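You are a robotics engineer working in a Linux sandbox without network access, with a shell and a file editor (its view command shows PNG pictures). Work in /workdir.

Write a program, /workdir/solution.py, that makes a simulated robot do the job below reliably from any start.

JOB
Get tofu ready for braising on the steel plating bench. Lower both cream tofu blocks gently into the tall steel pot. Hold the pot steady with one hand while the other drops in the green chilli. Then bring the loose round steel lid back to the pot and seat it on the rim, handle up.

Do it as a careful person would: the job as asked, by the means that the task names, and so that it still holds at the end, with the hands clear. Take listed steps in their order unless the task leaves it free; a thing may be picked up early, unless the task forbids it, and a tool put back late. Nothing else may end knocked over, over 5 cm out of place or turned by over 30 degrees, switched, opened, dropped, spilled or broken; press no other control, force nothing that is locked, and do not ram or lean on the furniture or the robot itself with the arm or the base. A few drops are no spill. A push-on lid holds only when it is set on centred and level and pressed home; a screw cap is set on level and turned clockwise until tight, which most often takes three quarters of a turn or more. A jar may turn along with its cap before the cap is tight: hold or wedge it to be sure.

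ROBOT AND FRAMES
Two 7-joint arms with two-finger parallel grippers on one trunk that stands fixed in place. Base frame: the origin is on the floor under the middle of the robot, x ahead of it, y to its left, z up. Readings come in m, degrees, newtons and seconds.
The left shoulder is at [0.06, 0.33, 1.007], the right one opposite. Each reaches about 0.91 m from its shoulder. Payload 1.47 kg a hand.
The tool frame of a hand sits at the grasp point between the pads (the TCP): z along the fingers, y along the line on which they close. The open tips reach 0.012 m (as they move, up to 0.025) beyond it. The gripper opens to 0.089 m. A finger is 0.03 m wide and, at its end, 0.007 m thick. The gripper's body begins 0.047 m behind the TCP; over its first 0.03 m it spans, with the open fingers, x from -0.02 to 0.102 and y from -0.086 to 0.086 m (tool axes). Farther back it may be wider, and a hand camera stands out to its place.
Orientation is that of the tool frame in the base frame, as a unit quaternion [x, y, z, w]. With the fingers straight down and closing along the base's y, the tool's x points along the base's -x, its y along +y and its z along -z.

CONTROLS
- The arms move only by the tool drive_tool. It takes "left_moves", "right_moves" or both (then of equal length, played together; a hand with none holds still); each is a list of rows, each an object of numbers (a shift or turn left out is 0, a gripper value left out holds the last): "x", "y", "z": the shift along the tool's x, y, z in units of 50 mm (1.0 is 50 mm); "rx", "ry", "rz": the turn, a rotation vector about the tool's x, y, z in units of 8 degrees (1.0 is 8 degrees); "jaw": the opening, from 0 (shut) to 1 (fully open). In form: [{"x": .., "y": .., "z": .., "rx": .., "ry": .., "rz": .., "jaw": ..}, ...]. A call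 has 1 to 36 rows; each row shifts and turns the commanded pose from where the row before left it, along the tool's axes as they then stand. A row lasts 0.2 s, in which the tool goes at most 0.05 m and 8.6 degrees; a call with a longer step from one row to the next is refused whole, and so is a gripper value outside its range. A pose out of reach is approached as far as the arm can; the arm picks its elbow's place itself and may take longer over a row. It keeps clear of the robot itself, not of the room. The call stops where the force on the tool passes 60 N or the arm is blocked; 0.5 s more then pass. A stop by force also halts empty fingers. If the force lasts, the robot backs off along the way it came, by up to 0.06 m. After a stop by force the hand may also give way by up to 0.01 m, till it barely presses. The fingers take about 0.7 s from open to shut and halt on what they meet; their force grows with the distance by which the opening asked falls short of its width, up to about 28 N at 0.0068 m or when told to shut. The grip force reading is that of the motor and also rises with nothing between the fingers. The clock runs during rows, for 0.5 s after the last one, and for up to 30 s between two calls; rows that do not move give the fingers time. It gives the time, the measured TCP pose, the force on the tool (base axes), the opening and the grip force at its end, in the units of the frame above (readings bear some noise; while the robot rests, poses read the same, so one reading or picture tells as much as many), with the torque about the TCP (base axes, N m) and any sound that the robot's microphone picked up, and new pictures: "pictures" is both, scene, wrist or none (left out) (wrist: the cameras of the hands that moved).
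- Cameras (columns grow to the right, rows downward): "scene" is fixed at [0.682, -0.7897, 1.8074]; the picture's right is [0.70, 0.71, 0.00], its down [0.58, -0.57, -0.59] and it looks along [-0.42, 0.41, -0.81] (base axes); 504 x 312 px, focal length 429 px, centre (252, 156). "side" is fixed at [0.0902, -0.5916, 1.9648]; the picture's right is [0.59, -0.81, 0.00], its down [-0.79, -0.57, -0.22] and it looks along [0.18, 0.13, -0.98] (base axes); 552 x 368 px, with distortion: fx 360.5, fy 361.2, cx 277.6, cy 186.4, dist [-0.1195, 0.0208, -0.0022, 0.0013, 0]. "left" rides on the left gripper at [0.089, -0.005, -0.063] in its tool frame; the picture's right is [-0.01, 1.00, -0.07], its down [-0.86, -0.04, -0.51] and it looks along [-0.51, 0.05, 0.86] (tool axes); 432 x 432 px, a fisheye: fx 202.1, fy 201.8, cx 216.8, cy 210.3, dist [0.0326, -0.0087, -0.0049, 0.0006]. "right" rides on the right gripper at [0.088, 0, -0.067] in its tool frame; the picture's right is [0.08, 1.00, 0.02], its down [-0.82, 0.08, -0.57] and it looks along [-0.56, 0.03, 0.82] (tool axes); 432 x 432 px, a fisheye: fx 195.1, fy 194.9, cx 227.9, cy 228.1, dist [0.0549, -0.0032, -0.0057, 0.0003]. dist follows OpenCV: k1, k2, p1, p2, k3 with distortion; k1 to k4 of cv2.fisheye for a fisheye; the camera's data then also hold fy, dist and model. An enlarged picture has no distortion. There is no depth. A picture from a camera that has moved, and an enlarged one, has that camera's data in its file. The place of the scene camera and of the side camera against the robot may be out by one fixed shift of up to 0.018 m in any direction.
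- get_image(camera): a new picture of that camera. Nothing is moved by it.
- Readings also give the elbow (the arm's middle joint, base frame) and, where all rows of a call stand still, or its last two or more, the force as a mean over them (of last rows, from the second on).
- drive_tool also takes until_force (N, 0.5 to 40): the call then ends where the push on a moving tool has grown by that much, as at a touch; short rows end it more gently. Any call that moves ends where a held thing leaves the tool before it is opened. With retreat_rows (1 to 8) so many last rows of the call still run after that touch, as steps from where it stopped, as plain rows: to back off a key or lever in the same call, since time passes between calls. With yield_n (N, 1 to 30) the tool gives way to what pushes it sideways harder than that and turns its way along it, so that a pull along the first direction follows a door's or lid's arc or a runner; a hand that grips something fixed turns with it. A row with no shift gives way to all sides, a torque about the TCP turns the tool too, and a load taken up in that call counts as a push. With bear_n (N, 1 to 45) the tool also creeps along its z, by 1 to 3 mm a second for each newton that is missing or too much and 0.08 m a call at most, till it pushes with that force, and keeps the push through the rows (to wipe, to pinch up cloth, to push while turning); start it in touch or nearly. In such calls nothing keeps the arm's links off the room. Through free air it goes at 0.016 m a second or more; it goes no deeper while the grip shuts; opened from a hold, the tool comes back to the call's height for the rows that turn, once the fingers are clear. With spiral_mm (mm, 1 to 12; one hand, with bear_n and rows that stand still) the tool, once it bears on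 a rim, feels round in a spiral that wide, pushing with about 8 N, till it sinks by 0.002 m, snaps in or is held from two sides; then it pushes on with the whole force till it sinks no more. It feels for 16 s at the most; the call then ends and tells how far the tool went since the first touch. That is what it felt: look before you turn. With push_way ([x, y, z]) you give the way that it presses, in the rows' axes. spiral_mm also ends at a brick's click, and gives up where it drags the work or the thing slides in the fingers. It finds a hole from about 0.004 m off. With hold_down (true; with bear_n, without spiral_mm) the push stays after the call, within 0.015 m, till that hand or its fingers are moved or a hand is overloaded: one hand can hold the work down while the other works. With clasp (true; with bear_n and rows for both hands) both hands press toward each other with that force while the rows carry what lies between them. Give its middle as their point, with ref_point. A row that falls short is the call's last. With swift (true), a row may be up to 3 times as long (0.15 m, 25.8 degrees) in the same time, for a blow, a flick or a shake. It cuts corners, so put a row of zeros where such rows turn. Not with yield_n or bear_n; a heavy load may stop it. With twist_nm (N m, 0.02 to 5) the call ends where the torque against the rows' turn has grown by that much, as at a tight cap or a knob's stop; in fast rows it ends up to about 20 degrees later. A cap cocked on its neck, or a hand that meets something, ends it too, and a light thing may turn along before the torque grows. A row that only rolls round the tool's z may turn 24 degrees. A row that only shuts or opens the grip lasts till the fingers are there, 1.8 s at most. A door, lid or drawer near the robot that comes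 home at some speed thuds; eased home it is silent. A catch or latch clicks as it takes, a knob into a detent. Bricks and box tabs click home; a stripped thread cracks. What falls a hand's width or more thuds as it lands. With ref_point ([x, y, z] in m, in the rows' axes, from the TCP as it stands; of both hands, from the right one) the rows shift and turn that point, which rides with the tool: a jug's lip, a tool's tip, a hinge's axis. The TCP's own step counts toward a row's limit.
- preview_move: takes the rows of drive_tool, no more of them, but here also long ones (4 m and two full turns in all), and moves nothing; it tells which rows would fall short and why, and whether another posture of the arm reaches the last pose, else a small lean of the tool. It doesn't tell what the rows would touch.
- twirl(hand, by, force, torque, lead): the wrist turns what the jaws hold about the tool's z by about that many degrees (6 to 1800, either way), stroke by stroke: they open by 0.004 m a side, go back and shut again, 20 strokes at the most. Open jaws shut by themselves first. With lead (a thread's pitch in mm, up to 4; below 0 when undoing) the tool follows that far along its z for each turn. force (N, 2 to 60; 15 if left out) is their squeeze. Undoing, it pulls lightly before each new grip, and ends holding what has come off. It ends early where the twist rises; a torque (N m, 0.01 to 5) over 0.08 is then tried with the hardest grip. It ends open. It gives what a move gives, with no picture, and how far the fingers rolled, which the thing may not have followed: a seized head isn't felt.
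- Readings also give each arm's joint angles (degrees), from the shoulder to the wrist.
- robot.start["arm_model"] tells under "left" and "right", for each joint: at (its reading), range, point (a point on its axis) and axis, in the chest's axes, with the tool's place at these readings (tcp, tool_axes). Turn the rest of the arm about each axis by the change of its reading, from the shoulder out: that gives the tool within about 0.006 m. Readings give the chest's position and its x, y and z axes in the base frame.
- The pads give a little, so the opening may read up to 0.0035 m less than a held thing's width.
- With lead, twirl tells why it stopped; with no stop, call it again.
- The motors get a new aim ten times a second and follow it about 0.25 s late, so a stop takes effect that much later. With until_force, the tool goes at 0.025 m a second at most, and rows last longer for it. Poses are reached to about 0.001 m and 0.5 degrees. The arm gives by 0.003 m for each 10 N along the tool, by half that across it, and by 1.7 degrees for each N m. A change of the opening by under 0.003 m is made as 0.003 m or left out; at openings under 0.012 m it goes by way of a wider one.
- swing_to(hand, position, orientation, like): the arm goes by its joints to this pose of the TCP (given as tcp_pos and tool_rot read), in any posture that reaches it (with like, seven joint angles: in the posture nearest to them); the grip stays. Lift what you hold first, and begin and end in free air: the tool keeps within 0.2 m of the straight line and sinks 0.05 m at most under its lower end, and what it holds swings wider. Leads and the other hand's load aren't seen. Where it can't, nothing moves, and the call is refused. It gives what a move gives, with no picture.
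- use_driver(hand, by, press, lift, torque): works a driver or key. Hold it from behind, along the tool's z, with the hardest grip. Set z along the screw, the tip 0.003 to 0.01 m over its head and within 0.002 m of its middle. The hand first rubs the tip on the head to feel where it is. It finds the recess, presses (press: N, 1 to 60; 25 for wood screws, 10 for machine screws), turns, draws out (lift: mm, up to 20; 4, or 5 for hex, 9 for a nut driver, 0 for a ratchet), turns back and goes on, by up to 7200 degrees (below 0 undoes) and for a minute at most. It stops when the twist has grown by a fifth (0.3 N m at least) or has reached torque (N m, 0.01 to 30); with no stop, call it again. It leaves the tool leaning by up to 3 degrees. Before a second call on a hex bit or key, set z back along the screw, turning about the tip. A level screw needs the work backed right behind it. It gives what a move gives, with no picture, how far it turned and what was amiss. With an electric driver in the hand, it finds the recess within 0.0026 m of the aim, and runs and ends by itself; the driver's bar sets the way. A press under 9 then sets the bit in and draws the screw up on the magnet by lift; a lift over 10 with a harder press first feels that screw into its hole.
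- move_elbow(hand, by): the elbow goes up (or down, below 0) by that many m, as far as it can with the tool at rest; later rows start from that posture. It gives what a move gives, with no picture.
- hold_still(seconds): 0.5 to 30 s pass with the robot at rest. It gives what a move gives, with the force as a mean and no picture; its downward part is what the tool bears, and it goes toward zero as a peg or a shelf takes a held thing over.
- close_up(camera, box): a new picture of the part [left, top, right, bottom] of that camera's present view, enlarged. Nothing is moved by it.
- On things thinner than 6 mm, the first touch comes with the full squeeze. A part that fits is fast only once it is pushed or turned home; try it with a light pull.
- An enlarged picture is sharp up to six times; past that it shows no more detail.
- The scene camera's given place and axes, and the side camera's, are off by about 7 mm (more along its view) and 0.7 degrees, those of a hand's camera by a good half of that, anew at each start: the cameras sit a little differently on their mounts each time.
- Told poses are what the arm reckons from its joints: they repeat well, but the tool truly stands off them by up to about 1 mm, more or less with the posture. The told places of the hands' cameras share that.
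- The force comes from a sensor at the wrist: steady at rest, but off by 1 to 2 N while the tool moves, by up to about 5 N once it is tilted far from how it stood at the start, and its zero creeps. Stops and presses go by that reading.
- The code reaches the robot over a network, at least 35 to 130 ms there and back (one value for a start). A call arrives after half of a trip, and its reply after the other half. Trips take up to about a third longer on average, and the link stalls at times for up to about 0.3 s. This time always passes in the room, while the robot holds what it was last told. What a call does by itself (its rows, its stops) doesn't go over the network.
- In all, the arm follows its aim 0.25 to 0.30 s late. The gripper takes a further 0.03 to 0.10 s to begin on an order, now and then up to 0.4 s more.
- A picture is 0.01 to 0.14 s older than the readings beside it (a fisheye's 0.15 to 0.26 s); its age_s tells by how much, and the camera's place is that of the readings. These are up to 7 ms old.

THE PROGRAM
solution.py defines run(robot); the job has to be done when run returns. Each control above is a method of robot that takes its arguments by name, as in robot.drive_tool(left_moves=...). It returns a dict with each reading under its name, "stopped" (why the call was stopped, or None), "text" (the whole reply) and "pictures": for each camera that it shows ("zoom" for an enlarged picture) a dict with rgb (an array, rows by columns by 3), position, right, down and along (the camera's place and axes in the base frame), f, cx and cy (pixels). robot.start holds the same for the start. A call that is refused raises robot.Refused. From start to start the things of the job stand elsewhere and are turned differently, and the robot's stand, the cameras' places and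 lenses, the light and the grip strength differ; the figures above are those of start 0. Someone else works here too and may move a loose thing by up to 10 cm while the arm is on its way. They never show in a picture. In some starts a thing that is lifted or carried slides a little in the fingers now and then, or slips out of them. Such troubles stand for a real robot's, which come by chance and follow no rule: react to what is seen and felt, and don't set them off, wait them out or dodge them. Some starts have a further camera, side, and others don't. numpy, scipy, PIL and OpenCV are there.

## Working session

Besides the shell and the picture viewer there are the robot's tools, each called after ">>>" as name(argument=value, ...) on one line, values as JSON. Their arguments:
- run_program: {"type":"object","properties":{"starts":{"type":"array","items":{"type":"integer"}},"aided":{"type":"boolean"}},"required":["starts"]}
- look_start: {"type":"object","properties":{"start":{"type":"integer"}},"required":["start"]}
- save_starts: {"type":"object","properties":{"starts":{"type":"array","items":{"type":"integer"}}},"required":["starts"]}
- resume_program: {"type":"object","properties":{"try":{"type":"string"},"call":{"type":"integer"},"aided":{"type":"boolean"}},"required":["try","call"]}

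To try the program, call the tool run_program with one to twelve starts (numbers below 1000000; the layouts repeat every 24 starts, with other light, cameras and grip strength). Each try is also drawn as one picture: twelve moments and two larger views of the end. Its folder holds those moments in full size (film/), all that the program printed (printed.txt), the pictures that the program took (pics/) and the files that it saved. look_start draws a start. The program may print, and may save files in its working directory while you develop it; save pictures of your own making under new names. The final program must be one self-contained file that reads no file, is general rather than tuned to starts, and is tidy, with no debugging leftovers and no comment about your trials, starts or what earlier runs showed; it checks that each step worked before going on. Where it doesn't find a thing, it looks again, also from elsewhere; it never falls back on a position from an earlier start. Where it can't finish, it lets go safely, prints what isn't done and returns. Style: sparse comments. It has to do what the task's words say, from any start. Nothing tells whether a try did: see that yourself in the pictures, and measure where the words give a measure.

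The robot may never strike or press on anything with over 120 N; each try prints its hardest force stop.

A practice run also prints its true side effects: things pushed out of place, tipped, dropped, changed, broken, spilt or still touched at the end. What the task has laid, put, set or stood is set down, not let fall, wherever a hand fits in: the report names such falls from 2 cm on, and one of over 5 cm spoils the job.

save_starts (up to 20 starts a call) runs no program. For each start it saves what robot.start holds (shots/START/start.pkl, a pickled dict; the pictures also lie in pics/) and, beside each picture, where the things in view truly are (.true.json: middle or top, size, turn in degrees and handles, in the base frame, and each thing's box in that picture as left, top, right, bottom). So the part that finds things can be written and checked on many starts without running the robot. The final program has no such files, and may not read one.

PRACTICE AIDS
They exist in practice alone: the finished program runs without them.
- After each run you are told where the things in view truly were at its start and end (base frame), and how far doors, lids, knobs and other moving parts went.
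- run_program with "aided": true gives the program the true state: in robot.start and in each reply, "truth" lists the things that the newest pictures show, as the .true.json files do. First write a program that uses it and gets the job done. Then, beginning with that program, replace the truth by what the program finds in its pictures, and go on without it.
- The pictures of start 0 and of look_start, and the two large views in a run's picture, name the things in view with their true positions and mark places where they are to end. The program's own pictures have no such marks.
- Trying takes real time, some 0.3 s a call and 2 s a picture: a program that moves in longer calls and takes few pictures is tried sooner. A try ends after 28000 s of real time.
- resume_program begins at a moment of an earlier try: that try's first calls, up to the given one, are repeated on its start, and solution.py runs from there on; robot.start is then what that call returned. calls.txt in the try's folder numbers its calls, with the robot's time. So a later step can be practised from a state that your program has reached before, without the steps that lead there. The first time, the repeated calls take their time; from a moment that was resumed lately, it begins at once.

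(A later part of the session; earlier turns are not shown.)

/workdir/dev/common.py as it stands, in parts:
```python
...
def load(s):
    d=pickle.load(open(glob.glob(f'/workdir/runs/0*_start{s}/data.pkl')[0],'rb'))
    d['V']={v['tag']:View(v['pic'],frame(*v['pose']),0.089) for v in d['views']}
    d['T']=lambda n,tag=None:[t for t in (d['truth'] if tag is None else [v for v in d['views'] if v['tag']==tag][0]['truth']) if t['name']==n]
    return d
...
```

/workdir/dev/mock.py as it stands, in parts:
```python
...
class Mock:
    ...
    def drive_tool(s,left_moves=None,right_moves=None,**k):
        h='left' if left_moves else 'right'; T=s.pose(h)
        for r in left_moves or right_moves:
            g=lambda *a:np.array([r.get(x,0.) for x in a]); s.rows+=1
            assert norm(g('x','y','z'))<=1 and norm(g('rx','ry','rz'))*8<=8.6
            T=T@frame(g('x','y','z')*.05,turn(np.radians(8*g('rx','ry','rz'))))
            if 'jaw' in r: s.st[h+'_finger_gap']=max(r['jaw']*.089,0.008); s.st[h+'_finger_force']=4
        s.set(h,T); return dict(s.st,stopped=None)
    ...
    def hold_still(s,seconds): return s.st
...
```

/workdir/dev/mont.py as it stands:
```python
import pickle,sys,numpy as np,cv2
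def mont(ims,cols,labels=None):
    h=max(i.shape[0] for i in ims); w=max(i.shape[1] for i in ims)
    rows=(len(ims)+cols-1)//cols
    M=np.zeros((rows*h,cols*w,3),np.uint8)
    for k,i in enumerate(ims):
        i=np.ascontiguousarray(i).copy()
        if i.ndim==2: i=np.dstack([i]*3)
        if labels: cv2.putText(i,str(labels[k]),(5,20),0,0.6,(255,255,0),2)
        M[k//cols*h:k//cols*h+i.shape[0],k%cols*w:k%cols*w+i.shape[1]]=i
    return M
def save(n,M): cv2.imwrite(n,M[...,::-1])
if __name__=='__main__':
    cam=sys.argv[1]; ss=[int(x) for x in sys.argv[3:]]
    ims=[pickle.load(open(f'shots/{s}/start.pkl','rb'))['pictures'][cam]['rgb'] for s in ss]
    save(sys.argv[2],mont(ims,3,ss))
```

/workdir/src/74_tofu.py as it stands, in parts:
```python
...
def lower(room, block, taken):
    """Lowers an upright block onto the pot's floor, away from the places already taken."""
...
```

```bash
cd /workdir && grep -v "truth\|snap " runs/031_start18/log.txt | tail -42 | cut -c1-170; for s in 11 14 20; do echo == $s; grep -v "truth\|snap " runs/031_start$s/log.txt | awk '/find chilli/{n++} n>=2' | grep "pick/jaw\|lift" | head -8 | cut -c1-120; done
```

```text
231 426s pick/travel r[0.5781, -0.1554, 0.8996] F[0.0, 0.4, 0.0] g32.4/0.1 q[22, 15, -4, 110, 4, 50, 147] 
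   fit chilli [ 0.5714 -0.1617  0.8114] y49 =1.75 d [-1.2 -0.7  0. ] s0.948
   fit tongs [ 0.8267 -0.2057  0.8114] y222 =1.35 d [ 9.  -1.1  0. ] s1.000
   find tongs [ 0.833  -0.2041  0.8114] y220 =1.37 | [ 0.9125 -0.2051  0.8114] y193 =0.55
235 432s recovering/clear_hands/let_go/jaw r[0.5782, -0.1555, 0.9] F[-0.2, 0.5, 0.4] g36.4/0.1 q[22, 15, -4, 110, 4, 50, 147] 
236 434s recovering/clear_hands/let_go/move r[0.5778, -0.1553, 1.0415] F[-0.4, 0.4, 0.2] g36.4/0.1 q[22, 9, -5, 94, 3, 72, 148] 
237 436s locate/look/travel r[0.5831, -0.0986, 1.0458] F[-0.4, 0.8, 0.0] g36.4/0.0 q[29, 29, -1, 63, -10, 96, 130] 
   find chilli [ 0.5729 -0.1606  0.8114] y47 =1.90 | [ 0.4802 -0.1031  0.8114] y84 =0.52
   fit tongs [ 0.8186 -0.2028  0.8114] y221 =1.70 d [-14.3   1.3   0. ] s1.000
   find tongs [ 0.8126 -0.1981  0.8114] y223 =1.71 | [ 0.8998 -0.0889  0.8114] y19 =0.60
241 444s pick/travel r[0.578, -0.1552, 0.8992] F[-0.2, 0.5, 0.4] g32.4/0.0 q[22, 15, -4, 110, 5, 50, 147] 
   fit chilli [ 0.5714 -0.1615  0.8114] y49 =1.78 d [-1.5 -1.   0. ] s0.948
   fit tongs [ 0.8207 -0.2047  0.8114] y224 =1.30 d [ 8.2 -6.6  0. ] s1.000
   find tongs [ 0.8323 -0.2036  0.8114] y221 =1.37 | [ 0.9124 -0.2048  0.8114] y194 =0.54
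245 449s recovering/clear_hands/let_go/jaw r[0.578, -0.1552, 0.8996] F[-0.2, 0.6, 0.4] g36.4/0.1 q[22, 15, -4, 110, 5, 50, 147] 
246 451s recovering/clear_hands/let_go/move r[0.5783, -0.1545, 1.0412] F[-0.5, 0.4, -0.1] g36.4/0.1 q[22, 9, -5, 93, 3, 72, 148] 
247 453s locate/look/travel r[0.5829, -0.0984, 1.0458] F[-0.5, 0.2, 0.2] g36.4/0.2 q[29, 30, -1, 62, -11, 97, 130] 
   find chilli [ 0.5739 -0.1593  0.8114] y47 =1.91 | [ 0.4802 -0.1017  0.8114] y86 =0.50
   fit tongs [ 0.8176 -0.2023  0.8114] y221 =1.70 d [-14.7   1.3   0. ] s1.000
   find tongs [ 0.807  -0.2007  0.8114] y224 =1.71 | [ 0.9218 -0.2289  0.8114] y96 =0.64
251 461s pick/travel r[0.5792, -0.1536, 0.8992] F[-0.2, 0.4, 0.3] g32.4/0.0 q[22, 15, -4, 109, 4, 50, 147] 
   fit chilli [ 0.5725 -0.1606  0.8114] y48 =1.75 d [-1.4 -1.3  0. ] s0.948
255 463s pick/move r[0.5789, -0.1539, 0.8744] F[-0.4, 0.3, 0.4] g32.4/0.0 q[22, 17, -4, 111, 5, 47, 147] 
256 465s pick/feel/move r[0.5792, -0.1529, 0.8402] F[-0.1, 0.2, 0.4] g32.4/0.0 q[22, 20, -4, 113, 6, 41, 146] 
257 467s pick/jaw r[0.5792, -0.1531, 0.8405] F[-0.3, 0.3, 0.3] g18.4/0.0 q[22, 20, -4, 113, 6, 41, 146] 
258 468s pick/jaw r[0.5792, -0.153, 0.8404] F[-0.3, 0.3, 0.3] g18.8/0.0 q[22, 20, -4, 113, 6, 41, 146] 
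259 469s pick/jaw r[0.5792, -0.153, 0.8405] F[-0.4, 0.1, 0.4] g17.6/0.1 q[22, 20, -4, 113, 6, 41, 146] 
260 471s pick/jaw r[0.5792, -0.153, 0.8405] F[-0.2, 0.2, 0.4] g16.8/0.0 q[22, 20, -4, 113, 6, 41, 146] 
261 472s pick/jaw r[0.5792, -0.153, 0.8405] F[-0.2, 0.3, 0.4] g16.8/0.1 q[22, 20, -4, 113, 6, 41, 146] 
262 474s pick/jaw r[0.5792, -0.153, 0.8405] F[-0.3, 0.1, 0.4] g15.6/0.0 q[22, 20, -4, 113, 6, 41, 146] 
263 475s pick/jaw r[0.5791, -0.153, 0.8405] F[-0.3, 0.3, 0.2] g15.2/0.1 q[22, 20, -4, 113, 6, 41, 146] 
264 476s pick/jaw r[0.5791, -0.153, 0.8405] F[-0.2, 0.4, 0.2] g14.4/0.1 q[22, 20, -4, 113, 6, 41, 146] 
265 478s pick/jaw r[0.5792, -0.153, 0.8405] F[-0.2, 0.2, 0.5] g13.2/0.0 q[22, 20, -4, 113, 6, 41, 146] 
266 479s pick/jaw r[0.5792, -0.153, 0.8405] F[-0.3, 0.4, 0.5] g12.8/0.5 q[22, 20, -4, 113, 6, 41, 146] 
267 481s pick/jaw r[0.5791, -0.153, 0.8405] F[-0.1, 0.4, 0.5] g12.4/1.6 q[22, 20, -4, 113, 6, 41, 146] 
268 482s pick/jaw r[0.5792, -0.153, 0.8404] F[-0.1, 0.3, 0.4] g12.4/2.4 q[22, 20, -4, 113, 6, 41, 146] 
269 484s pick/jaw r[0.5792, -0.153, 0.8405] F[0.0, 0.3, 0.5] g11.6/11.3 q[22, 20, -4, 113, 6, 41, 146] 
270 485s lift/move r[0.5797, -0.1535, 0.8806] F[-0.5, 0.3, 0.3] g10.8/0.1 q[22, 17, -4, 111, 5, 47, 147] the held thing left the tool
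271 486s recovering/clear_hands/let_go/jaw r[0.5795, -0.1536, 0.8808] F[-0.1, 0.8, 0.4] g14.9/0.1 q[22, 17, -4, 111, 5, 47, 147] 
272 489s recovering/clear_hands/let_go/move r[0.5792, -0.1534, 1.0415] F[-0.5, 0.8, 0.2] g14.9/0.0 q[22, 10, -5, 93, 3, 71, 149] 
273 493s travel r[0.331, -0.3307, 1.2461] F[0.0, 0.5, 0.2] g14.9/0.0 q[18, -29, -10, 95, -5, 112, 17] 
cpu 125.913506205
== 11
60 132s rearrange/pick/jaw l[0.3992, 0.4912, 0.8505] F[-0.3, 0.1, 0.9] g45.5/4.8 q[-11, -8, -18, 147, 11, 39, 1] 
61 133s rearrange/lift/move l[0.3992, 0.4907, 0.8951] F[-0.3, -0.4, -1.6] g45.1/3.5 q[-12, -14, -17, 144, 7, 47, 4] 
76 157s rearrange/pick/jaw l[0.3197, 0.4489, 0.8487] F[-0.3, -0.3, 1.2] g44.8/4.2 q[23, -39, -83, 156, 9, 51, -118] 
77 159s rearrange/lift/move l[0.3196, 0.4485, 0.8929] F[-0.4, -0.6, -1.6] g44.4/3.6 q[15, -42, -72, 154, 8, 57, -112] 
92 185s lower/pick/jaw l[0.4933, 0.231, 0.8902] F[0.1, 0.1, 0.3] g26.6/3.2 q[0, -3, 15, 136, -9, 40, 51] 
93 186s lower/pick/jaw l[0.4933, 0.231, 0.8903] F[-0.3, 0.3, 0.6] g25.2/3.8 q[0, -3, 15, 136, -9, 40, 51] 
94 188s lower/lift/move l[0.4932, 0.2304, 0.9355] F[-0.5, -0.1, -1.3] g25.2/4.8 q[0, -7, 15, 132, -6, 47, 48] 
118 230s rearrange/pick/jaw l[0.3277, 0.5924, 0.8479] F[0.0, -0.2, 0.9] g46.2/2.9 q[-11, 10, -33, 125, 5, 68, -6] 
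== 14
60 130s rearrange/pick/jaw r[0.5681, -0.2945, 0.8387] F[0.7, -0.2, 1.4] g64.9/3.9 q[-21, 28, 34, 104, -27, 66, -24] 
61 132s rearrange/lift/move r[0.568, -0.2946, 0.8829] F[0.5, -0.3, -1.5] g64.4/2.1 q[-22, 25, 35, 101, -24, 72, -27] 
77 155s rearrange/pick/jaw r[0.5078, -0.2103, 0.8436] F[3.1, 0.3, -1.2] g44.9/4.0 q[-71, -64, 100, 131, 28, 41, 73] 
78 157s rearrange/lift/move r[0.5077, -0.2104, 0.888] F[3.1, 0.5, -3.7] g44.4/2.4 q[-68, -64, 93, 130, 26, 45, 70] 
95 191s lower/pick/jaw r[0.5326, -0.2287, 0.885] F[0.5, 0.1, 0.7] g26.9/3.0 q[27, 4, -17, 129, 11, 39, -44] 
96 193s lower/pick/jaw r[0.5326, -0.2287, 0.8852] F[0.5, 0.0, 0.9] g25.5/4.6 q[27, 4, -17, 129, 11, 39, -44] 
97 194s lower/lift/move r[0.5318, -0.2289, 0.9302] F[0.4, -0.2, -1.3] g25.3/4.5 q[27, 0, -17, 126, 7, 46, -42] 
121 238s strip/pick/jaw r[0.7268, -0.175, 0.842] F[-1.7, 0.1, 0.3] g3.9/26.1 q[39, 50, -40, 77, 39, 56, -35] 
== 20
60 131s rearrange/pick/jaw r[0.4742, -0.3749, 0.8484] F[0.2, 0.4, 1.7] g64.8/3.4 q[-11, 7, 11, 128, -15, 55, -39] 
61 132s rearrange/pick/jaw r[0.4743, -0.3749, 0.8484] F[0.0, 0.4, 2.7] g63.2/4.6 q[-11, 7, 11, 128, -15, 55, -39] 
62 134s rearrange/lift/move r[0.4737, -0.375, 0.8928] F[-0.1, 0.0, -0.7] g62.8/2.9 q[-11, 2, 11, 125, -13, 62, -42] 
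87 176s rearrange/pick/jaw r[0.4956, -0.178, 0.8512] F[-0.8, 1.4, 1.6] g45.2/2.9 q[-5, 0, 29, 148, -133, 29, 152] 
88 177s rearrange/pick/jaw r[0.4955, -0.178, 0.8514] F[-0.7, 1.4, 1.6] g43.6/4.1 q[-5, 0, 29, 148, -133, 28, 152] 
89 178s rearrange/lift/move r[0.4958, -0.1775, 0.8959] F[-0.9, 1.5, -0.6] g43.2/3.2 q[-6, -8, 28, 148, -126, 20, 145] 
104 204s lower/pick/jaw r[0.511, -0.1785, 0.8955] F[-0.7, 0.5, 0.9] g26.4/3.6 q[0, 0, 20, 131, -5, 38, 24] 
105 205s lower/lift/move r[0.5104, -0.178, 0.9408] F[-0.6, 0.5, -1.0] g26.4/2.7 q[0, -3, 20, 128, -3, 46, 22] 
```

```bash
cd /workdir && for s in 11 14 20; do echo == $s; grep -v "snap " runs/031_start$s/log.txt | grep -B16 -m1 "hold_pot" | grep -v "find\|truth" | cut -c1-120; done; grep truth runs/031_start18/log.txt | tail -1; python3 - <<'E'
import json,glob
for s in [18,14,11,20,0,1,2,3]:
    for t in json.load(open(glob.glob(f'shots/{s}/pics/*scene*.true.json')[0])):
        if t.get('name')=='chilli': print(s,t)
E
ls runs/031_start18 runs/031_start18/film; ls runs/031_start18/pics | tail -4
```

```text
== 11
   fit tongs [0.2536 0.7231 0.8176] y320 =1.79 d [ 3.7 -4.5  0. ] s1.000
157 301s pick/travel l[0.2256, 0.5941, 0.9056] F[0.0, -0.7, 0.3] g34.8/0.1 q[-56, -26, 1, 153, -5, 54, -86] 
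   fit chilli [0.2157 0.601  0.8176] y326 =1.82 d [-0.1  1.   0. ] s0.966
161 303s pick/move l[0.2258, 0.5926, 0.8808] F[0.1, -0.1, -0.3] g34.8/0.0 q[-56, -24, 1, 156, -6, 48, -85] 
162 305s pick/feel/move l[0.2256, 0.5936, 0.8451] F[0.0, -0.2, -0.1] g34.8/0.1 q[-56, -19, 1, 158, -7, 40, -84] 
163 306s pick/jaw l[0.2257, 0.5936, 0.8452] F[0.0, 0.0, -0.3] g18.9/0.0 q[-56, -19, 1, 158, -7, 40, -84] 
164 308s pick/jaw l[0.2257, 0.5936, 0.8452] F[0.2, -0.3, -0.2] g18.9/0.0 q[-56, -19, 1, 158, -7, 40, -84] 
165 309s pick/jaw l[0.2257, 0.5936, 0.8452] F[-0.2, -0.3, 0.1] g18.1/0.1 q[-56, -19, 1, 158, -7, 40, -84] 
166 311s pick/jaw l[0.2257, 0.5936, 0.8452] F[0.0, -0.2, -0.1] g17.8/0.1 q[-56, -19, 1, 158, -7, 40, -84] 
167 312s pick/jaw l[0.2257, 0.5936, 0.8452] F[-0.1, 0.1, -0.3] g17.0/0.9 q[-56, -19, 1, 158, -7, 40, -84] 
168 313s pick/jaw l[0.2257, 0.5936, 0.8452] F[0.0, 0.1, -0.2] g16.6/1.6 q[-56, -19, 1, 158, -7, 40, -84] 
169 314s pick/jaw l[0.2257, 0.5936, 0.8452] F[0.1, -0.2, -0.4] g16.3/2.0 q[-56, -19, 1, 158, -7, 40, -84] 
170 316s pick/jaw l[0.2257, 0.5937, 0.8452] F[0.2, -0.1, -0.4] g15.9/4.0 q[-56, -19, 1, 158, -7, 40, -84] 
171 317s lift/move l[0.2258, 0.5937, 0.8906] F[0.4, -0.3, -0.4] g15.9/3.6 q[-57, -25, 2, 154, -5, 51, -86] 
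172 322s hold_pot/locate/look/travel l[0.4079, 0.4282, 1.122] F[-0.4, 0.2, 0.1] g15.9/3.6 q[-52, -36, 22, 124, 23, 78, -
== 14
212 426s locate/look/travel r[0.5362, -0.049, 1.0475] F[0.9, 0.5, -1.3] g33.6/0.0 q[19, 10, 19, 93, -18, 73, 78] 
   fit tongs [ 0.8717 -0.1054  0.8122] y213 =1.75 d [0.  1.8 0. ] s1.000
216 431s pick/travel r[0.5702, -0.1055, 0.9023] F[0.3, 0.1, 0.1] g33.6/0.0 q[6, 14, 17, 113, -2, 42, -12] 
   fit chilli [ 0.5865 -0.0923  0.8122] y217 =1.87 d [-2.1 -1.   0. ] s0.959
220 434s pick/move r[0.5696, -0.1056, 0.8768] F[0.3, 0.1, -0.1] g33.6/0.0 q[6, 16, 17, 115, -3, 38, -12] 
221 436s pick/feel/move r[0.5678, -0.1064, 0.8417] F[0.4, 0.1, -0.1] g33.6/0.1 q[7, 20, 16, 116, -5, 34, -11] 
222 438s pick/jaw r[0.5678, -0.1065, 0.8419] F[0.5, 0.1, 0.1] g19.6/0.0 q[7, 20, 16, 116, -5, 34, -11] 
223 439s pick/jaw r[0.5678, -0.1065, 0.8419] F[0.6, -0.1, 0.1] g18.4/0.1 q[7, 20, 16, 116, -5, 34, -11] 
224 441s pick/jaw r[0.5678, -0.1065, 0.8419] F[0.4, 0.0, -0.1] g17.9/0.1 q[7, 20, 16, 116, -5, 34, -11] 
225 442s pick/jaw r[0.5678, -0.1065, 0.8419] F[0.6, 0.1, -0.1] g17.7/1.6 q[7, 20, 16, 116, -5, 34, -11] 
226 444s pick/jaw r[0.5678, -0.1065, 0.8419] F[0.6, 0.0, -0.1] g17.7/2.2 q[7, 20, 16, 116, -5, 34, -11] 
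227 445s pick/jaw r[0.5678, -0.1065, 0.8419] F[0.7, 0.0, 0.0] g17.3/4.5 q[7, 20, 16, 116, -5, 34, -11] 
228 447s lift/move r[0.5681, -0.1064, 0.887] F[0.7, 0.0, -0.5] g17.3/4.7 q[6, 15, 17, 114, -3, 41, -12] 
229 454s hold_pot/locate/look/travel r[0.3121, -0.5349, 1.1155] F[0.2, 0.1, 0.1] g17.3/4.2 q[-21, -27, -20, 117, 5, 91, 
== 20
   fit tongs [ 0.7536 -0.2134  0.822 ] y221 =1.76 d [0.7 1.5 0. ] s1.000
166 319s pick/travel r[0.4346, -0.2759, 0.9093] F[-0.6, 0.1, 0.2] g33.6/0.2 q[0, -9, 7, 136, 0, 58, -7] 
   fit chilli [ 0.4415 -0.2749  0.822 ] y195 =1.78 d [-0.8 -0.6  0. ] s0.967
170 321s pick/move r[0.4355, -0.2771, 0.8852] F[-0.7, 0.3, 0.2] g33.6/0.1 q[0, -7, 7, 138, 0, 54, -7] 
171 324s pick/feel/move r[0.4349, -0.2758, 0.8502] F[-0.8, 0.1, 0.0] g33.6/0.1 q[0, -3, 7, 140, 0, 47, -6] 
172 325s pick/jaw r[0.4348, -0.2761, 0.8501] F[-0.7, 0.1, 0.1] g19.6/0.1 q[0, -3, 7, 140, 0, 47, -6] 
173 327s pick/jaw r[0.4347, -0.2761, 0.8501] F[-0.5, 0.2, 0.1] g18.4/0.2 q[0, -3, 7, 140, 0, 47, -6] 
174 328s pick/jaw r[0.4347, -0.2761, 0.8501] F[-0.5, 0.2, 0.1] g17.6/0.4 q[0, -3, 7, 140, 0, 47, -6] 
175 330s pick/jaw r[0.4347, -0.2761, 0.8501] F[-0.6, 0.1, 0.1] g17.6/0.1 q[0, -3, 7, 140, 0, 47, -6] 
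176 331s pick/jaw r[0.4347, -0.2761, 0.8501] F[-0.7, 0.1, 0.1] g17.2/1.2 q[0, -3, 7, 140, 0, 47, -6] 
177 333s pick/jaw r[0.4347, -0.2761, 0.8501] F[-0.7, 0.1, 0.2] g17.2/2.9 q[0, -3, 7, 140, 0, 47, -6] 
178 334s pick/jaw r[0.4347, -0.2761, 0.8501] F[-0.6, 0.0, 0.1] g16.8/3.0 q[0, -3, 7, 140, 0, 47, -6] 
179 335s pick/jaw r[0.4347, -0.2761, 0.8501] F[-0.6, 0.2, 0.0] g16.8/4.7 q[0, -3, 7, 140, 0, 47, -6] 
180 337s lift/move r[0.4348, -0.2754, 0.895] F[-0.6, -0.1, -0.3] g16.8/5.0 q[0, -8, 7, 137, 0, 55, -7] 
181 343s hold_pot/locate/look/travel r[0.1943, -0.5739, 1.1262] F[-1.2, 0.2, -0.1] g16.8/4.1 q[-9, -46, -37, 119, -11, 9
   truth [('block', [0.465, -0.542, 0.851], 0.886), ('pot', [0.434, -0.552, 0.901], 139.0), ('block', [0.401, -0.563, 0.852], 0.886), ('chilli', [0.574, -0.16, 0.821], 47.0), ('lid', [0.192, -0.633, 0.831], 160.0), ('tongs', [0.72, -0.303, 0.826], -138.0)]
runs/031_start18:
calls.txt
film
film.png
log.txt
pics
printed.txt
rec.pkl
solution.py

runs/031_start18/film:
00_0s.png
01_30s.png
02_73s.png
03_93s.png
04_128s.png
05_155s.png
06_196s.png
07_233s.png
08_288s.png
09_340s.png
10_426s.png
11_493s.png
289_right.json
289_right.png
290_zoom.json
290_zoom.pngTraceback (most recent call last):
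  File "<stdin>", line 4, in <module>
AttributeError: 'str' object has no attribute 'get'
```

```bash
cd /workdir && cat dev/show.py | head -20; ls runs/031_start18/pics | grep png | tail -8; python3 dev/show.py v/a.png 3 430 runs/031_start18/pics/290_zoom.png $(ls runs/031_start18/pics/*zoom.png | tail -2 | head -1) runs/031_start18/film/11_493s.png; tail -8 runs/031_start18/calls.txt | cut -c1-400; python3 - <<'E'
import json,glob
for s in [18,14,11,20]:
    d=json.load(open(glob.glob(f'shots/{s}/pics/*scene*.true.json')[0]))
    for k,v in d.items():
        if isinstance(v,list):
            for t in v:
                if isinstance(t,dict) and t.get('name')=='chilli': print(s,t)
E
```

```text
import sys,cv2,numpy as np
sys.path.insert(0,'dev')
from mont import mont,save
out=sys.argv[1]; cols=int(sys.argv[2]); size=int(sys.argv[3])
ims=[]
for f in sys.argv[4:]:
    i=cv2.imread(f)[...,::-1]; k=size/max(i.shape[:2]); ims.append(cv2.resize(i,None,fx=k,fy=k,interpolation=cv2.INTER_AREA if k<1 else cv2.INTER_CUBIC))
save(out,mont(ims,cols,[f.split('/')[-1][:-4] for f in sys.argv[4:]]))
274_right.png
275_zoom.png
278_right.png
279_zoom.png
285_right.png
286_zoom.png
289_right.png
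290_zoom.png
266 479.3 s drive_tool
267 480.8 s drive_tool
268 482.3 s drive_tool
269 484.0 s drive_tool
270 485.2 s drive_tool
271 486.4 s drive_tool
272 488.8 s drive_tool
273 493.3 s drive_tool
18 {'name': 'chilli', 'centre': [0.574, -0.16, 0.821], 'size': [0.123, 0.018, 0.02], 'yaw': 47.0, 'tilt': 0, 'foot_top_z': [0.811, 0.831], 'box': [210, 68, 219, 95]}
14 {'name': 'chilli', 'centre': [0.588, -0.092, 0.822], 'size': [0.123, 0.018, 0.02], 'yaw': -142.0, 'tilt': 0, 'foot_top_z': [0.812, 0.832], 'box': [266, 239, 279, 281]}
11 {'name': 'chilli', 'centre': [0.216, 0.6, 0.827], 'size': [0.123, 0.018, 0.02], 'yaw': -34.0, 'tilt': 0, 'foot_top_z': [0.817, 0.837], 'box': [286, 239, 318, 271]}
20 {'name': 'chilli', 'centre': [0.442, -0.274, 0.832], 'size': [0.123, 0.018, 0.02], 'yaw': -164.0, 'tilt': 0, 'foot_top_z': [0.822, 0.842], 'box': [288, 219, 321, 257]}
```

View /workdir/v/a.png

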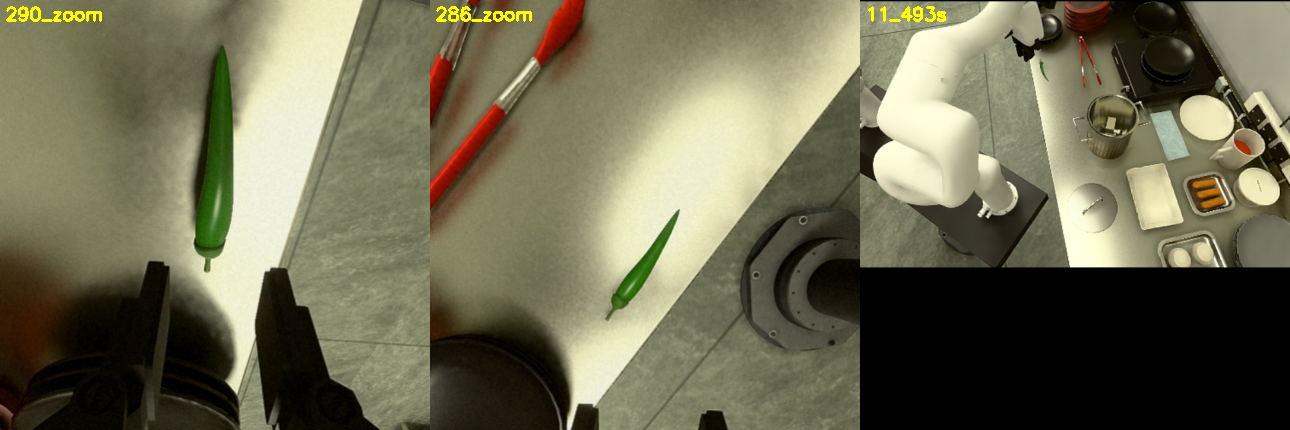

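```bash
cd /workdir && grep "pick/jaw" runs/031_start18/log.txt | head -12 | cut -c1-100; cat > solution.py <<'E'
import numpy as np
def run(robot):
    def z(): robot.close_up(camera='right', box=[130,130,320,320])
    z()
    for i,g in enumerate(np.arange(0.019,0.0105,-0.0007)):
        r=robot.drive_tool(right_moves=[{'jaw':(g+.004)/.089},{'jaw':g/.089}])
        print(round(g,4), r['right_finger_gap'], r['right_finger_force'], r['right_ft_force'], r['text'][-80:].replace('\n',' ') if 'sound' in r['text'].lower() else '')
        if i in (3,6,9,12): z()
    r=robot.drive_tool(right_moves=[{'z':-.2}]*4); print(r['text'][:400]); z()
E
```

```text
64 133s rearrange/pick/jaw r[0.533, -0.385, 0.8371] F[-0.1, 0.9, 1.1] g64.3/3.3 q[0, 18, -2, 115, -1
65 134s rearrange/pick/jaw r[0.5332, -0.3849, 0.8369] F[-0.2, 0.7, 2.5] g63.3/4.7 q[0, 18, -2, 115, 
81 160s rearrange/pick/jaw r[0.5038, -0.2974, 0.8419] F[-0.4, -0.2, 0.7] g45.2/3.5 q[-89, -38, 110, 
82 162s rearrange/pick/jaw r[0.5038, -0.2973, 0.8421] F[-0.4, -0.2, 1.1] g43.6/5.1 q[-89, -38, 110, 
98 188s lower/pick/jaw r[0.4718, -0.3069, 0.8854] F[-0.2, 0.2, 0.7] g26.8/3.2 q[-61, -20, 66, 142, 1
99 190s lower/pick/jaw r[0.4718, -0.3069, 0.8855] F[-0.2, 0.2, 0.9] g25.2/4.8 q[-61, -20, 66, 142, 1
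134 251s strip/pick/jaw r[0.6886, -0.2823, 0.8418] F[-0.4, 0.5, -0.1] g4.0/25.6 q[-25, 38, 35, 94, -
176 327s lower/pick/jaw r[0.5703, -0.272, 0.8855] F[-0.3, 1.1, 0.8] g25.6/4.4 q[-38, 15, 43, 117, -1
257 467s pick/jaw r[0.5792, -0.1531, 0.8405] F[-0.3, 0.3, 0.3] g18.4/0.0 q[22, 20, -4, 113, 6, 41, 1
258 468s pick/jaw r[0.5792, -0.153, 0.8404] F[-0.3, 0.3, 0.3] g18.8/0.0 q[22, 20, -4, 113, 6, 41, 14
259 469s pick/jaw r[0.5792, -0.153, 0.8405] F[-0.4, 0.1, 0.4] g17.6/0.1 q[22, 20, -4, 113, 6, 41, 14
260 471s pick/jaw r[0.5792, -0.153, 0.8405] F[-0.2, 0.2, 0.4] g16.8/0.0 q[22, 20, -4, 113, 6, 41, 14
```

>>> resume_program(try="031_start18", call=256, aided=true)

```text
start 18: the program ran to its end; ended at 486 s after 20 calls; force stops 0; side effects: chilli is still touched; picture: runs/032_start18/film.png
truly, at the start (base frame, m): tofu block middle [0.531, -0.388, 0.826]; soup pot middle [0.434, -0.552, 0.901], turned 139.0 degrees; tofu block middle [0.621, -0.294, 0.827]; chilli middle [0.574, -0.16, 0.821], turned 47.0 degrees; pot lid middle [0.192, -0.633, 0.831], turned 160.0 degrees
truly, at the end (base frame, m): tofu block middle [0.465, -0.542, 0.851]; soup pot middle [0.434, -0.552, 0.901], turned 139.0 degrees; tofu block middle [0.401, -0.563, 0.852]; chilli middle [0.571, -0.163, 0.861], turned 48.0 degrees; pot lid middle [0.192, -0.633, 0.831], turned 160.0 degrees; side plate middle [0.754, -0.04, 0.846], turned -165.0 degrees; tongs middle [0.72, -0.303, 0.826], turned -138.0 degrees; side plate middle [0.755, -0.04, 0.835], turned -23.0 degrees; side plate middle [0.756, -0.039, 0.825], turned -170.0 degrees; sizzle board middle [0.718, -0.106, 0.609], turned -146.0 degrees; sizzle board middle [0.717, -0.106, 0.585],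 turned -146.0 degrees; sizzle board middle [0.718, -0.106, 0.561], turned -145.0 degrees; side plate middle [0.569, -0.338, 0.58], turned -144.0 degrees; induction plate heat dial middle [0.65, -0.508, 0.848], turned to 210.0 degrees (shut 210.0, open 0.0); sizzle board middle [0.939, -0.154, 0.871], turned 154.0 degrees; sizzle board middle [0.939, -0.153, 0.895], turned 155.0 degrees
truly, parts that move: induction plate heat dial turns from 210 (shut) to 0 (open) degrees: 210 at the start, 210 to 210 on the way, 210 at the end
0.019 0.0184 0.0 [-0.2, 0.1, 0.5] 
0.0183 0.0184 0.1 [-0.1, 0.3, 0.4] 
0.0176 0.0176 0.3 [-0.2, 0.3, 0.4] 
0.0169 0.0172 1.8 [-0.2, 0.4, 0.4] 
0.0162 0.0172 2.3 [-0.2, 0.3, 0.4] 
0.0155 0.0159 1.3 [-0.1, 0.2, 0.4] 
0.0148 0.0159 2.3 [-0.1, 0.2, 0.5] 
0.0141 0.0159 4.2 [-0.2, 0.3, 0.5] 
0.0134 0.0159 4.5 [-0.2, 0.3, 0.4] 
0.0127 0.0156 6.5 [-0.1, 0.3, 0.5] 
0.012 0.0156 7.6 [-0.1, 0.3, 0.5] 
0.0113 0.0152 10.4 [0.0, 0.3, 0.4] 
0.0106 0.0152 10.4 [-0.1, 0.3, 0.3] 
clock: 485.5
left_tcp_pos: [0.3303, 0.3303, 1.2472]
left_tool_rot: [0.996, 0.087, 0.0, 0.001]
left_ft_force: [0.3, 0.3, -0.3]
left_ft_torque: [-0.04, 0.02, -0.01]
left_finger_gap: 0.0452
left_finger_force: 0.1
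left_joint angles: [0.3, -28.1, -0.2, 95.4, 0.0, 112.7, 10.1]
left_elbow: [-0.0321, 0.3311, 1.2898]
right_tcp_pos: [0.5769, -0.1562, 0.8798]
right_tool_rot: [-0.398, 0.916, 0.018, 0.041]
rig
```

```bash
cd /workdir && python3 - <<'E'
import cv2,numpy as np,glob
f=cv2.imread('runs/031_start18/film.png'); print(f.shape)
z=[cv2.resize(cv2.imread(p),(256,256)) for p in sorted(glob.glob('runs/032_start18/pics/*zoom.png'))[-6:]]
top=np.hstack([z[0],z[1],z[2],z[4],z[5]])
cv2.imwrite('v/a.png',np.vstack([top,f[-430:]]))
E
```

```text
(1000, 1280, 3)
```

View /workdir/v/a.png

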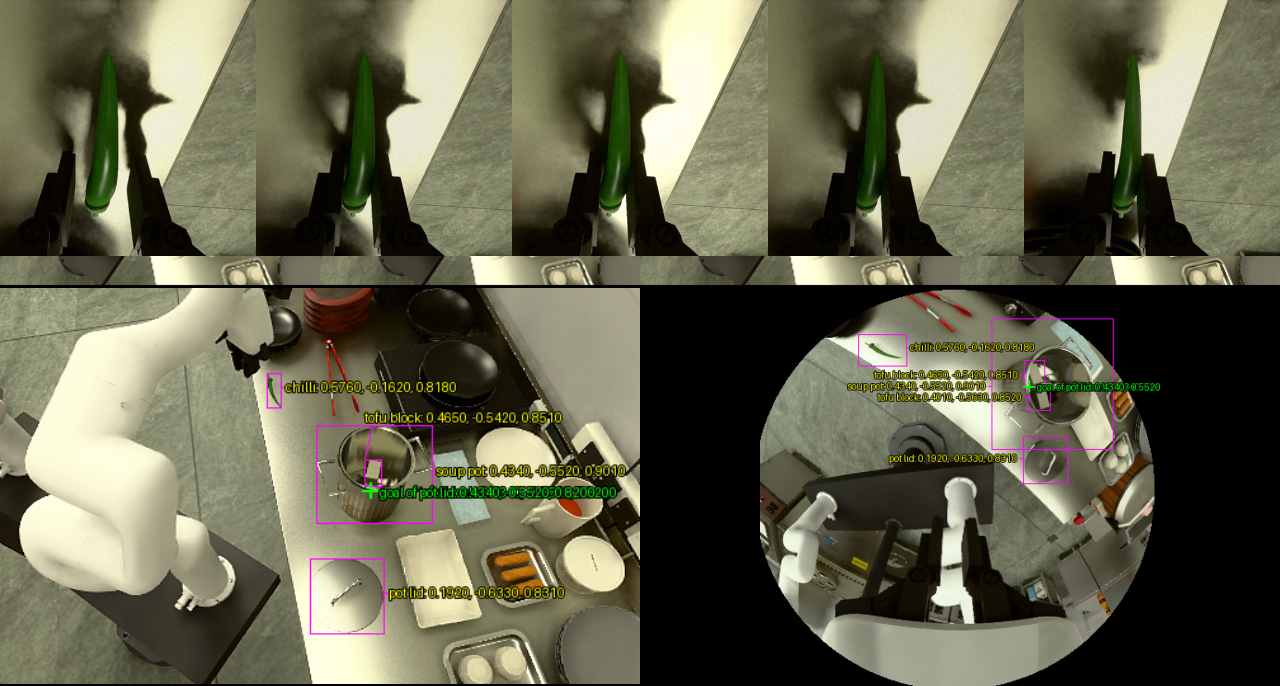

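```bash
cd /workdir && cat > solution.py <<'E'
import numpy as np
def run(robot):
    r=robot.drive_tool(right_moves=[{'jaw':0}]); print(r['right_finger_gap'], r['right_finger_force'], [k for k in r if not k.startswith(('left','right'))])
    r=robot.hold_still(seconds=5); print(r['right_finger_gap'], r['right_finger_force'])
    r=robot.drive_tool(right_moves=[{'z':-.2}]*4); print(r['right_finger_gap'], r['right_finger_force'], r['stopped'])
E
```

```text
(no output)
```

>>> resume_program(try="031_start18", call=256)

```text
start 18: the program ran to its end; ended at 474 s after 3 calls; force stops 0; side effects: chilli broken; chilli is still touched; picture: runs/033_start18/film.png
truly, at the start (base frame, m): tofu block middle [0.531, -0.388, 0.826]; soup pot middle [0.434, -0.552, 0.901], turned 139.0 degrees; tofu block middle [0.621, -0.294, 0.827]; chilli middle [0.574, -0.16, 0.821], turned 47.0 degrees; pot lid middle [0.192, -0.633, 0.831], turned 160.0 degrees
truly, at the end (base frame, m): tofu block middle [0.465, -0.542, 0.851]; soup pot middle [0.434, -0.552, 0.901], turned 139.0 degrees; tofu block middle [0.401, -0.563, 0.852]; chilli middle [0.572, -0.162, 0.861], turned 48.0 degrees; pot lid middle [0.192, -0.633, 0.831], turned 160.0 degrees; side plate middle [0.754, -0.04, 0.846], turned -165.0 degrees; tongs middle [0.72, -0.303, 0.826], turned -138.0 degrees; side plate middle [0.755, -0.04, 0.835], turned -23.0 degrees; side plate middle [0.756, -0.039, 0.825], turned -170.0 degrees; sizzle board middle [0.718, -0.106, 0.609], turned -146.0 degrees; side plate middle [0.569, -0.339, 0.613], turned -96.0 degrees; sizzle board middle [0.717, -0.106, 0.585], turned -146.0 degrees; side plate middle [0.568, -0.339, 0.602],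 turned 42.0 degrees; side plate middle [0.568, -0.339, 0.591], turned 83.0 degrees; sizzle board middle [0.718, -0.106, 0.561], turned -145.0 degrees; side plate middle [0.569, -0.338, 0.58], turned -144.0 degrees
0.012 27.5 ['stopped', 'text', 'clock', 'chest position', 'chest axes', 'pictures']
0.0112 28.1
0.0108 27.5 None
```

```bash
cd /workdir; cat > solution.py <<'E'
import numpy as np
def run(robot):
    def z():
        r=robot.close_up(camera='right', box=[150,130,320,300])
        r=robot.get_image(camera='right')
        print('   ',[{k:v for k,v in t.items() if k not in('box','name')} for t in r['truth'] if t['name']=='chilli'])
    def j(*g):
        r=robot.drive_tool(right_moves=[{'jaw':x/89} for x in g]); print(g[-1], r['right_finger_gap'], r['right_finger_force']); return r['right_finger_force']
    z()
    robot.drive_tool(right_moves=[{'y':.3},{'y':-.1}]); z()
    for g in np.arange(20,9,-1.):
        if j(g+4,g)>3: break
    z()
    j(0); j(35); z()
    robot.drive_tool(right_moves=[{'z':-.5},{'y':.0}]); z()
E
```

```text
(no output)
```

>>> resume_program(try="031_start18", call=256, aided=true)

```text
start 18: the program ran to its end; ended at 480 s after 21 calls; force stops 0; side effects: chilli broken; picture: runs/034_start18/film.png
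truly, at the start (base frame, m): tofu block middle [0.531, -0.388, 0.826]; soup pot middle [0.434, -0.552, 0.901], turned 139.0 degrees; tofu block middle [0.621, -0.294, 0.827]; chilli middle [0.574, -0.16, 0.821], turned 47.0 degrees; pot lid middle [0.192, -0.633, 0.831], turned 160.0 degrees
truly, at the end (base frame, m): tofu block middle [0.465, -0.542, 0.851]; soup pot middle [0.434, -0.552, 0.901], turned 139.0 degrees; tofu block middle [0.401, -0.563, 0.852]; chilli middle [0.568, -0.155, 0.82], turned 50.0 degrees; pot lid middle [0.192, -0.633, 0.831], turned 160.0 degrees; side plate middle [0.754, -0.04, 0.846], turned -165.0 degrees; side plate middle [0.755, -0.04, 0.835], turned -23.0 degrees; side plate middle [0.756, -0.039, 0.825], turned -170.0 degrees; tongs middle [0.72, -0.303, 0.826], turned -138.0 degrees; sizzle board middle [0.718, -0.106, 0.609], turned -146.0 degrees; side plate middle [0.569, -0.339, 0.613], turned -96.0 degrees; sizzle board middle [0.717, -0.106, 0.585], turned -146.0 degrees; side plate middle [0.568, -0.339, 0.602], turned 42.0 degrees; side plate middle [0.568, -0.339, 0.591], turned 83.0 degrees; sizzle board middle [0.718, -0.106, 0.561], turned -145.0 degrees; side plate middle [0.569, -0.338, 0.58], turned -144.0 degrees
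    [{'centre': [0.574, -0.16, 0.821], 'size': [0.123, 0.018, 0.02], 'yaw': 47.0, 'tilt': 0, 'foot_top_z': [0.811, 0.831]}]
    [{'centre': [0.562, -0.15, 0.82], 'size': [0.123, 0.018, 0.02], 'yaw': 51.0, 'tilt': 132, 'foot_top_z': [0.804, 0.835]}]
20.0 0.0196 0.1
19.0 0.0192 0.0
18.0 0.0184 0.5
17.0 0.0172 0.3
16.0 0.0159 0.0
15.0 0.0156 1.5
14.0 0.0156 4.6
    [{'centre': [0.568, -0.156, 0.82], 'size': [0.123, 0.018, 0.02], 'yaw': 50.0, 'tilt': 137, 'foot_top_z': [0.804, 0.836]}]
0 0.0136 23.3
35 0.0352 0.0
    [{'centre': [0.568, -0.155, 0.82], 'size': [0.123, 0.018, 0.02], 'yaw': 50.0, 'tilt': 138, 'foot_top_z': [0.804, 0.836]}]
    [{'centre': [0.568, -0.155, 0.82], 'size': [0.123, 0.018, 0.02], 'yaw': 50.0, 'tilt': 138, 'foot_top_z': [0.804, 0.836]}]
```

```bash
cd /workdir && cat > solution.py <<'E'
import numpy as np
def run(robot):
    r=robot.close_up(camera='right', box=[150,130,320,300])
    r=robot.get_image(camera='right')
    print(r['right_finger_gap'], r['right_finger_force'], [{k:v for k,v in t.items() if k not in('box','name','size')} for t in r['truth'] if t['name']=='chilli'])
E
```

```text
(no output)
```

>>> resume_program(try="031_start18", call=266, aided=true)

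```text
start 18: the program crashed; ended at 480 s after 2 calls; force stops 0; side effects: chilli is still touched; picture: runs/035_start18/film.png
truly, at the start (base frame, m): tofu block middle [0.531, -0.388, 0.826]; soup pot middle [0.434, -0.552, 0.901], turned 139.0 degrees; tofu block middle [0.621, -0.294, 0.827]; chilli middle [0.574, -0.16, 0.821], turned 47.0 degrees; pot lid middle [0.192, -0.633, 0.831], turned 160.0 degrees
truly, at the end (base frame, m): tofu block middle [0.465, -0.542, 0.851]; soup pot middle [0.434, -0.552, 0.901], turned 139.0 degrees; tofu block middle [0.401, -0.563, 0.852]; chilli middle [0.576, -0.162, 0.818], turned 53.0 degrees; pot lid middle [0.192, -0.633, 0.831], turned 160.0 degrees; side plate middle [0.754, -0.04, 0.846], turned -165.0 degrees; side plate middle [0.755, -0.04, 0.835], turned -23.0 degrees; tongs middle [0.72, -0.303, 0.826], turned -138.0 degrees; side plate middle [0.756, -0.039, 0.825], turned -170.0 degrees; sizzle board middle [0.718, -0.106, 0.609], turned -146.0 degrees; sizzle board middle [0.717, -0.106, 0.585], turned -146.0 degrees; side plate middle [0.569, -0.339, 0.613], turned -96.0 degrees; side plate middle [0.568, -0.339, 0.602], turned 42.0 degrees; side plate middle [0.568, -0.339, 0.591], turned 83.0 degrees; sizzle board middle [0.718, -0.106, 0.561], turned -145.0 degrees; side plate middle [0.569, -0.338, 0.58], turned -144.0 degrees
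Traceback (most recent call last):
  File "solution.py", line 5, in run
    print(r['right_finger_gap'], r['right_finger_force'], [{k:v for k,v in t.items() if k not in('box','name','size')} for t in r['truth'] if t['name']=='chilli'])
          ~^^^^^^^^^^^^^^^^^^^^
KeyError: 'right_finger_gap'
```

```bash
cd /workdir && python3 dev/show.py v/a.png 3 400 $(ls runs/035_start18/pics/*zoom.png | tail -1) $(ls runs/034_start18/pics/*zoom.png | tail -3 | head -2)
```

```text
(no output)
```

View /workdir/v/a.png

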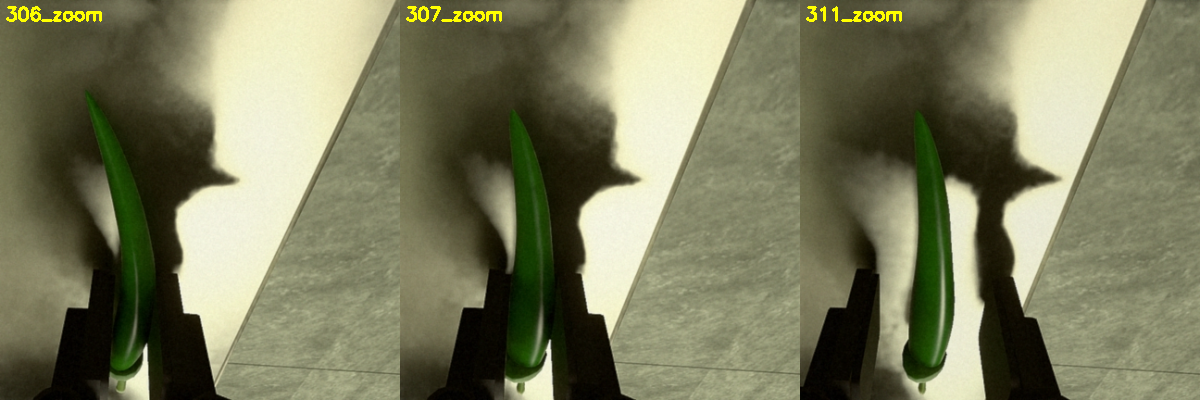

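```bash
cd /workdir && cat > solution.py <<'E'
import numpy as np
def run(robot):
    def j(*g):
        r=robot.drive_tool(right_moves=[{'jaw':x/89} for x in g]); s=robot.hold_still(seconds=0.5)
        print(g, r['right_finger_gap'], r['right_finger_force'], '|', s['right_finger_gap'], s['right_finger_force'], r['clock']); return r['right_finger_force']
    for g in (12.5,12.1,11.7,11.3,10.9,10.5,10.1,9.7):
        j(17,g)
    r=robot.drive_tool(right_moves=[{'z':-.2}]*4); print(r['right_finger_gap'], r['right_finger_force'], r['stopped'])
E
```

```text
(no output)
```

>>> resume_program(try="031_start18", call=266)

```text
start 18: the program ran to its end; ended at 502 s after 17 calls; force stops 0; side effects: chilli is still touched; picture: runs/036_start18/film.png
truly, at the start (base frame, m): tofu block middle [0.531, -0.388, 0.826]; soup pot middle [0.434, -0.552, 0.901], turned 139.0 degrees; tofu block middle [0.621, -0.294, 0.827]; chilli middle [0.574, -0.16, 0.821], turned 47.0 degrees; pot lid middle [0.192, -0.633, 0.831], turned 160.0 degrees
truly, at the end (base frame, m): tofu block middle [0.465, -0.542, 0.851]; soup pot middle [0.434, -0.552, 0.901], turned 139.0 degrees; tofu block middle [0.401, -0.563, 0.852]; chilli middle [0.574, -0.165, 0.858], turned 53.0 degrees; pot lid middle [0.192, -0.633, 0.831], turned 160.0 degrees; side plate middle [0.754, -0.04, 0.846], turned -165.0 degrees; tongs middle [0.72, -0.303, 0.826], turned -138.0 degrees; side plate middle [0.755, -0.04, 0.835], turned -23.0 degrees; side plate middle [0.756, -0.039, 0.825], turned -170.0 degrees; sizzle board middle [0.718, -0.106, 0.609], turned -146.0 degrees; side plate middle [0.569, -0.339, 0.613], turned -96.0 degrees; sizzle board middle [0.717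, -0.106, 0.585], turned -146.0 degrees; side plate middle [0.568, -0.339, 0.602], turned 42.0 degrees; side plate middle [0.568, -0.339, 0.591], turned 83.0 degrees; sizzle board middle [0.718, -0.106, 0.561], turned -145.0 degrees; side plate middle [0.569, -0.338, 0.58], turned -144.0 degrees
(17, 12.5) 0.0128 0.4 | 0.0128 0.6 480.7
(17, 12.1) 0.0124 1.7 | 0.0124 2.0 483.2
(17, 11.7) 0.0124 2.4 | 0.0124 2.0 485.6
(17, 11.3) 0.0124 2.8 | 0.0124 2.7 488.1
(17, 10.9) 0.0124 3.1 | 0.0124 2.2 490.6
(17, 10.5) 0.012 3.2 | 0.012 3.5 493.7
(17, 10.1) 0.012 4.9 | 0.012 5.3 496.2
(17, 9.7) 0.012 7.0 | 0.012 6.6 499.1
0.012 6.7 None
```

```bash
cd /workdir; cat > solution.py <<'E'
import numpy as np
def run(robot):
    r=robot.drive_tool(right_moves=[{'jaw':0}]); print(r['right_finger_gap'], r['right_finger_force'])
    r=robot.hold_still(seconds=5); print(r['right_finger_gap'], r['right_finger_force'])
    r=robot.drive_tool(right_moves=[{'jaw':1}]);
    r=robot.drive_tool(right_moves=[{'z':-.4}]*4)
E
```

```text
(no output)
```

>>> resume_program(try="031_start18", call=65)

```text
start 18: the program ran to its end; ended at 145 s after 4 calls; force stops 0; side effects: none; picture: runs/037_start18/film.png
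truly, at the start (base frame, m): tofu block middle [0.531, -0.388, 0.826]; soup pot middle [0.434, -0.552, 0.901], turned 139.0 degrees; tofu block middle [0.621, -0.294, 0.827]; chilli middle [0.574, -0.16, 0.821], turned 47.0 degrees; pot lid middle [0.192, -0.633, 0.831], turned 160.0 degrees
truly, at the end (base frame, m): tofu block middle [0.526, -0.393, 0.829]; soup pot middle [0.434, -0.552, 0.901], turned 139.0 degrees; tofu block middle [0.621, -0.294, 0.827]; chilli middle [0.574, -0.16, 0.821], turned 47.0 degrees; pot lid middle [0.192, -0.633, 0.831], turned 160.0 degrees; induction plate heat dial middle [0.65, -0.508, 0.848], turned to 210.0 degrees (shut 210.0, open 0.0); tongs middle [0.719, -0.303, 0.826], turned -138.0 degrees; side plate middle [0.569, -0.338, 0.58], turned -144.0 degrees; side plate middle [0.569, -0.339, 0.569], turned -32.0 degrees; induction plate middle [0.831, -0.576, 0.844], turned -135.0 degrees; side plate middle [0.569, -0.338, 0.558], turned -92.0 degrees; sizzle plate middle [0.845, -0.591, 0.894], turned 135.0 degrees; side plate middle [0.568, -0.339, 0.547], turned 87.0 degrees; bench cloth middle [0.581, -0.736, 0.813], its own corners [[0.682, -0.695, 0.812], [0.681, -0.696, 0.814], [0.537, -0.832, 0.814], [0.539, -0.834, 0.812]], 53% lying open; side plate middle [0.569, -0.339, 0.536], turned 146.0 degrees; rice bowl middle [0.394, -0.487, 0.581], turned -59.0 degrees
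truly, parts that move: induction plate heat dial turns from 210 (shut) to 0 (open) degrees: 210 at the start, 210 to 210 on the way, 210 at the end
0.042 21.2
0.0291 22.5
```

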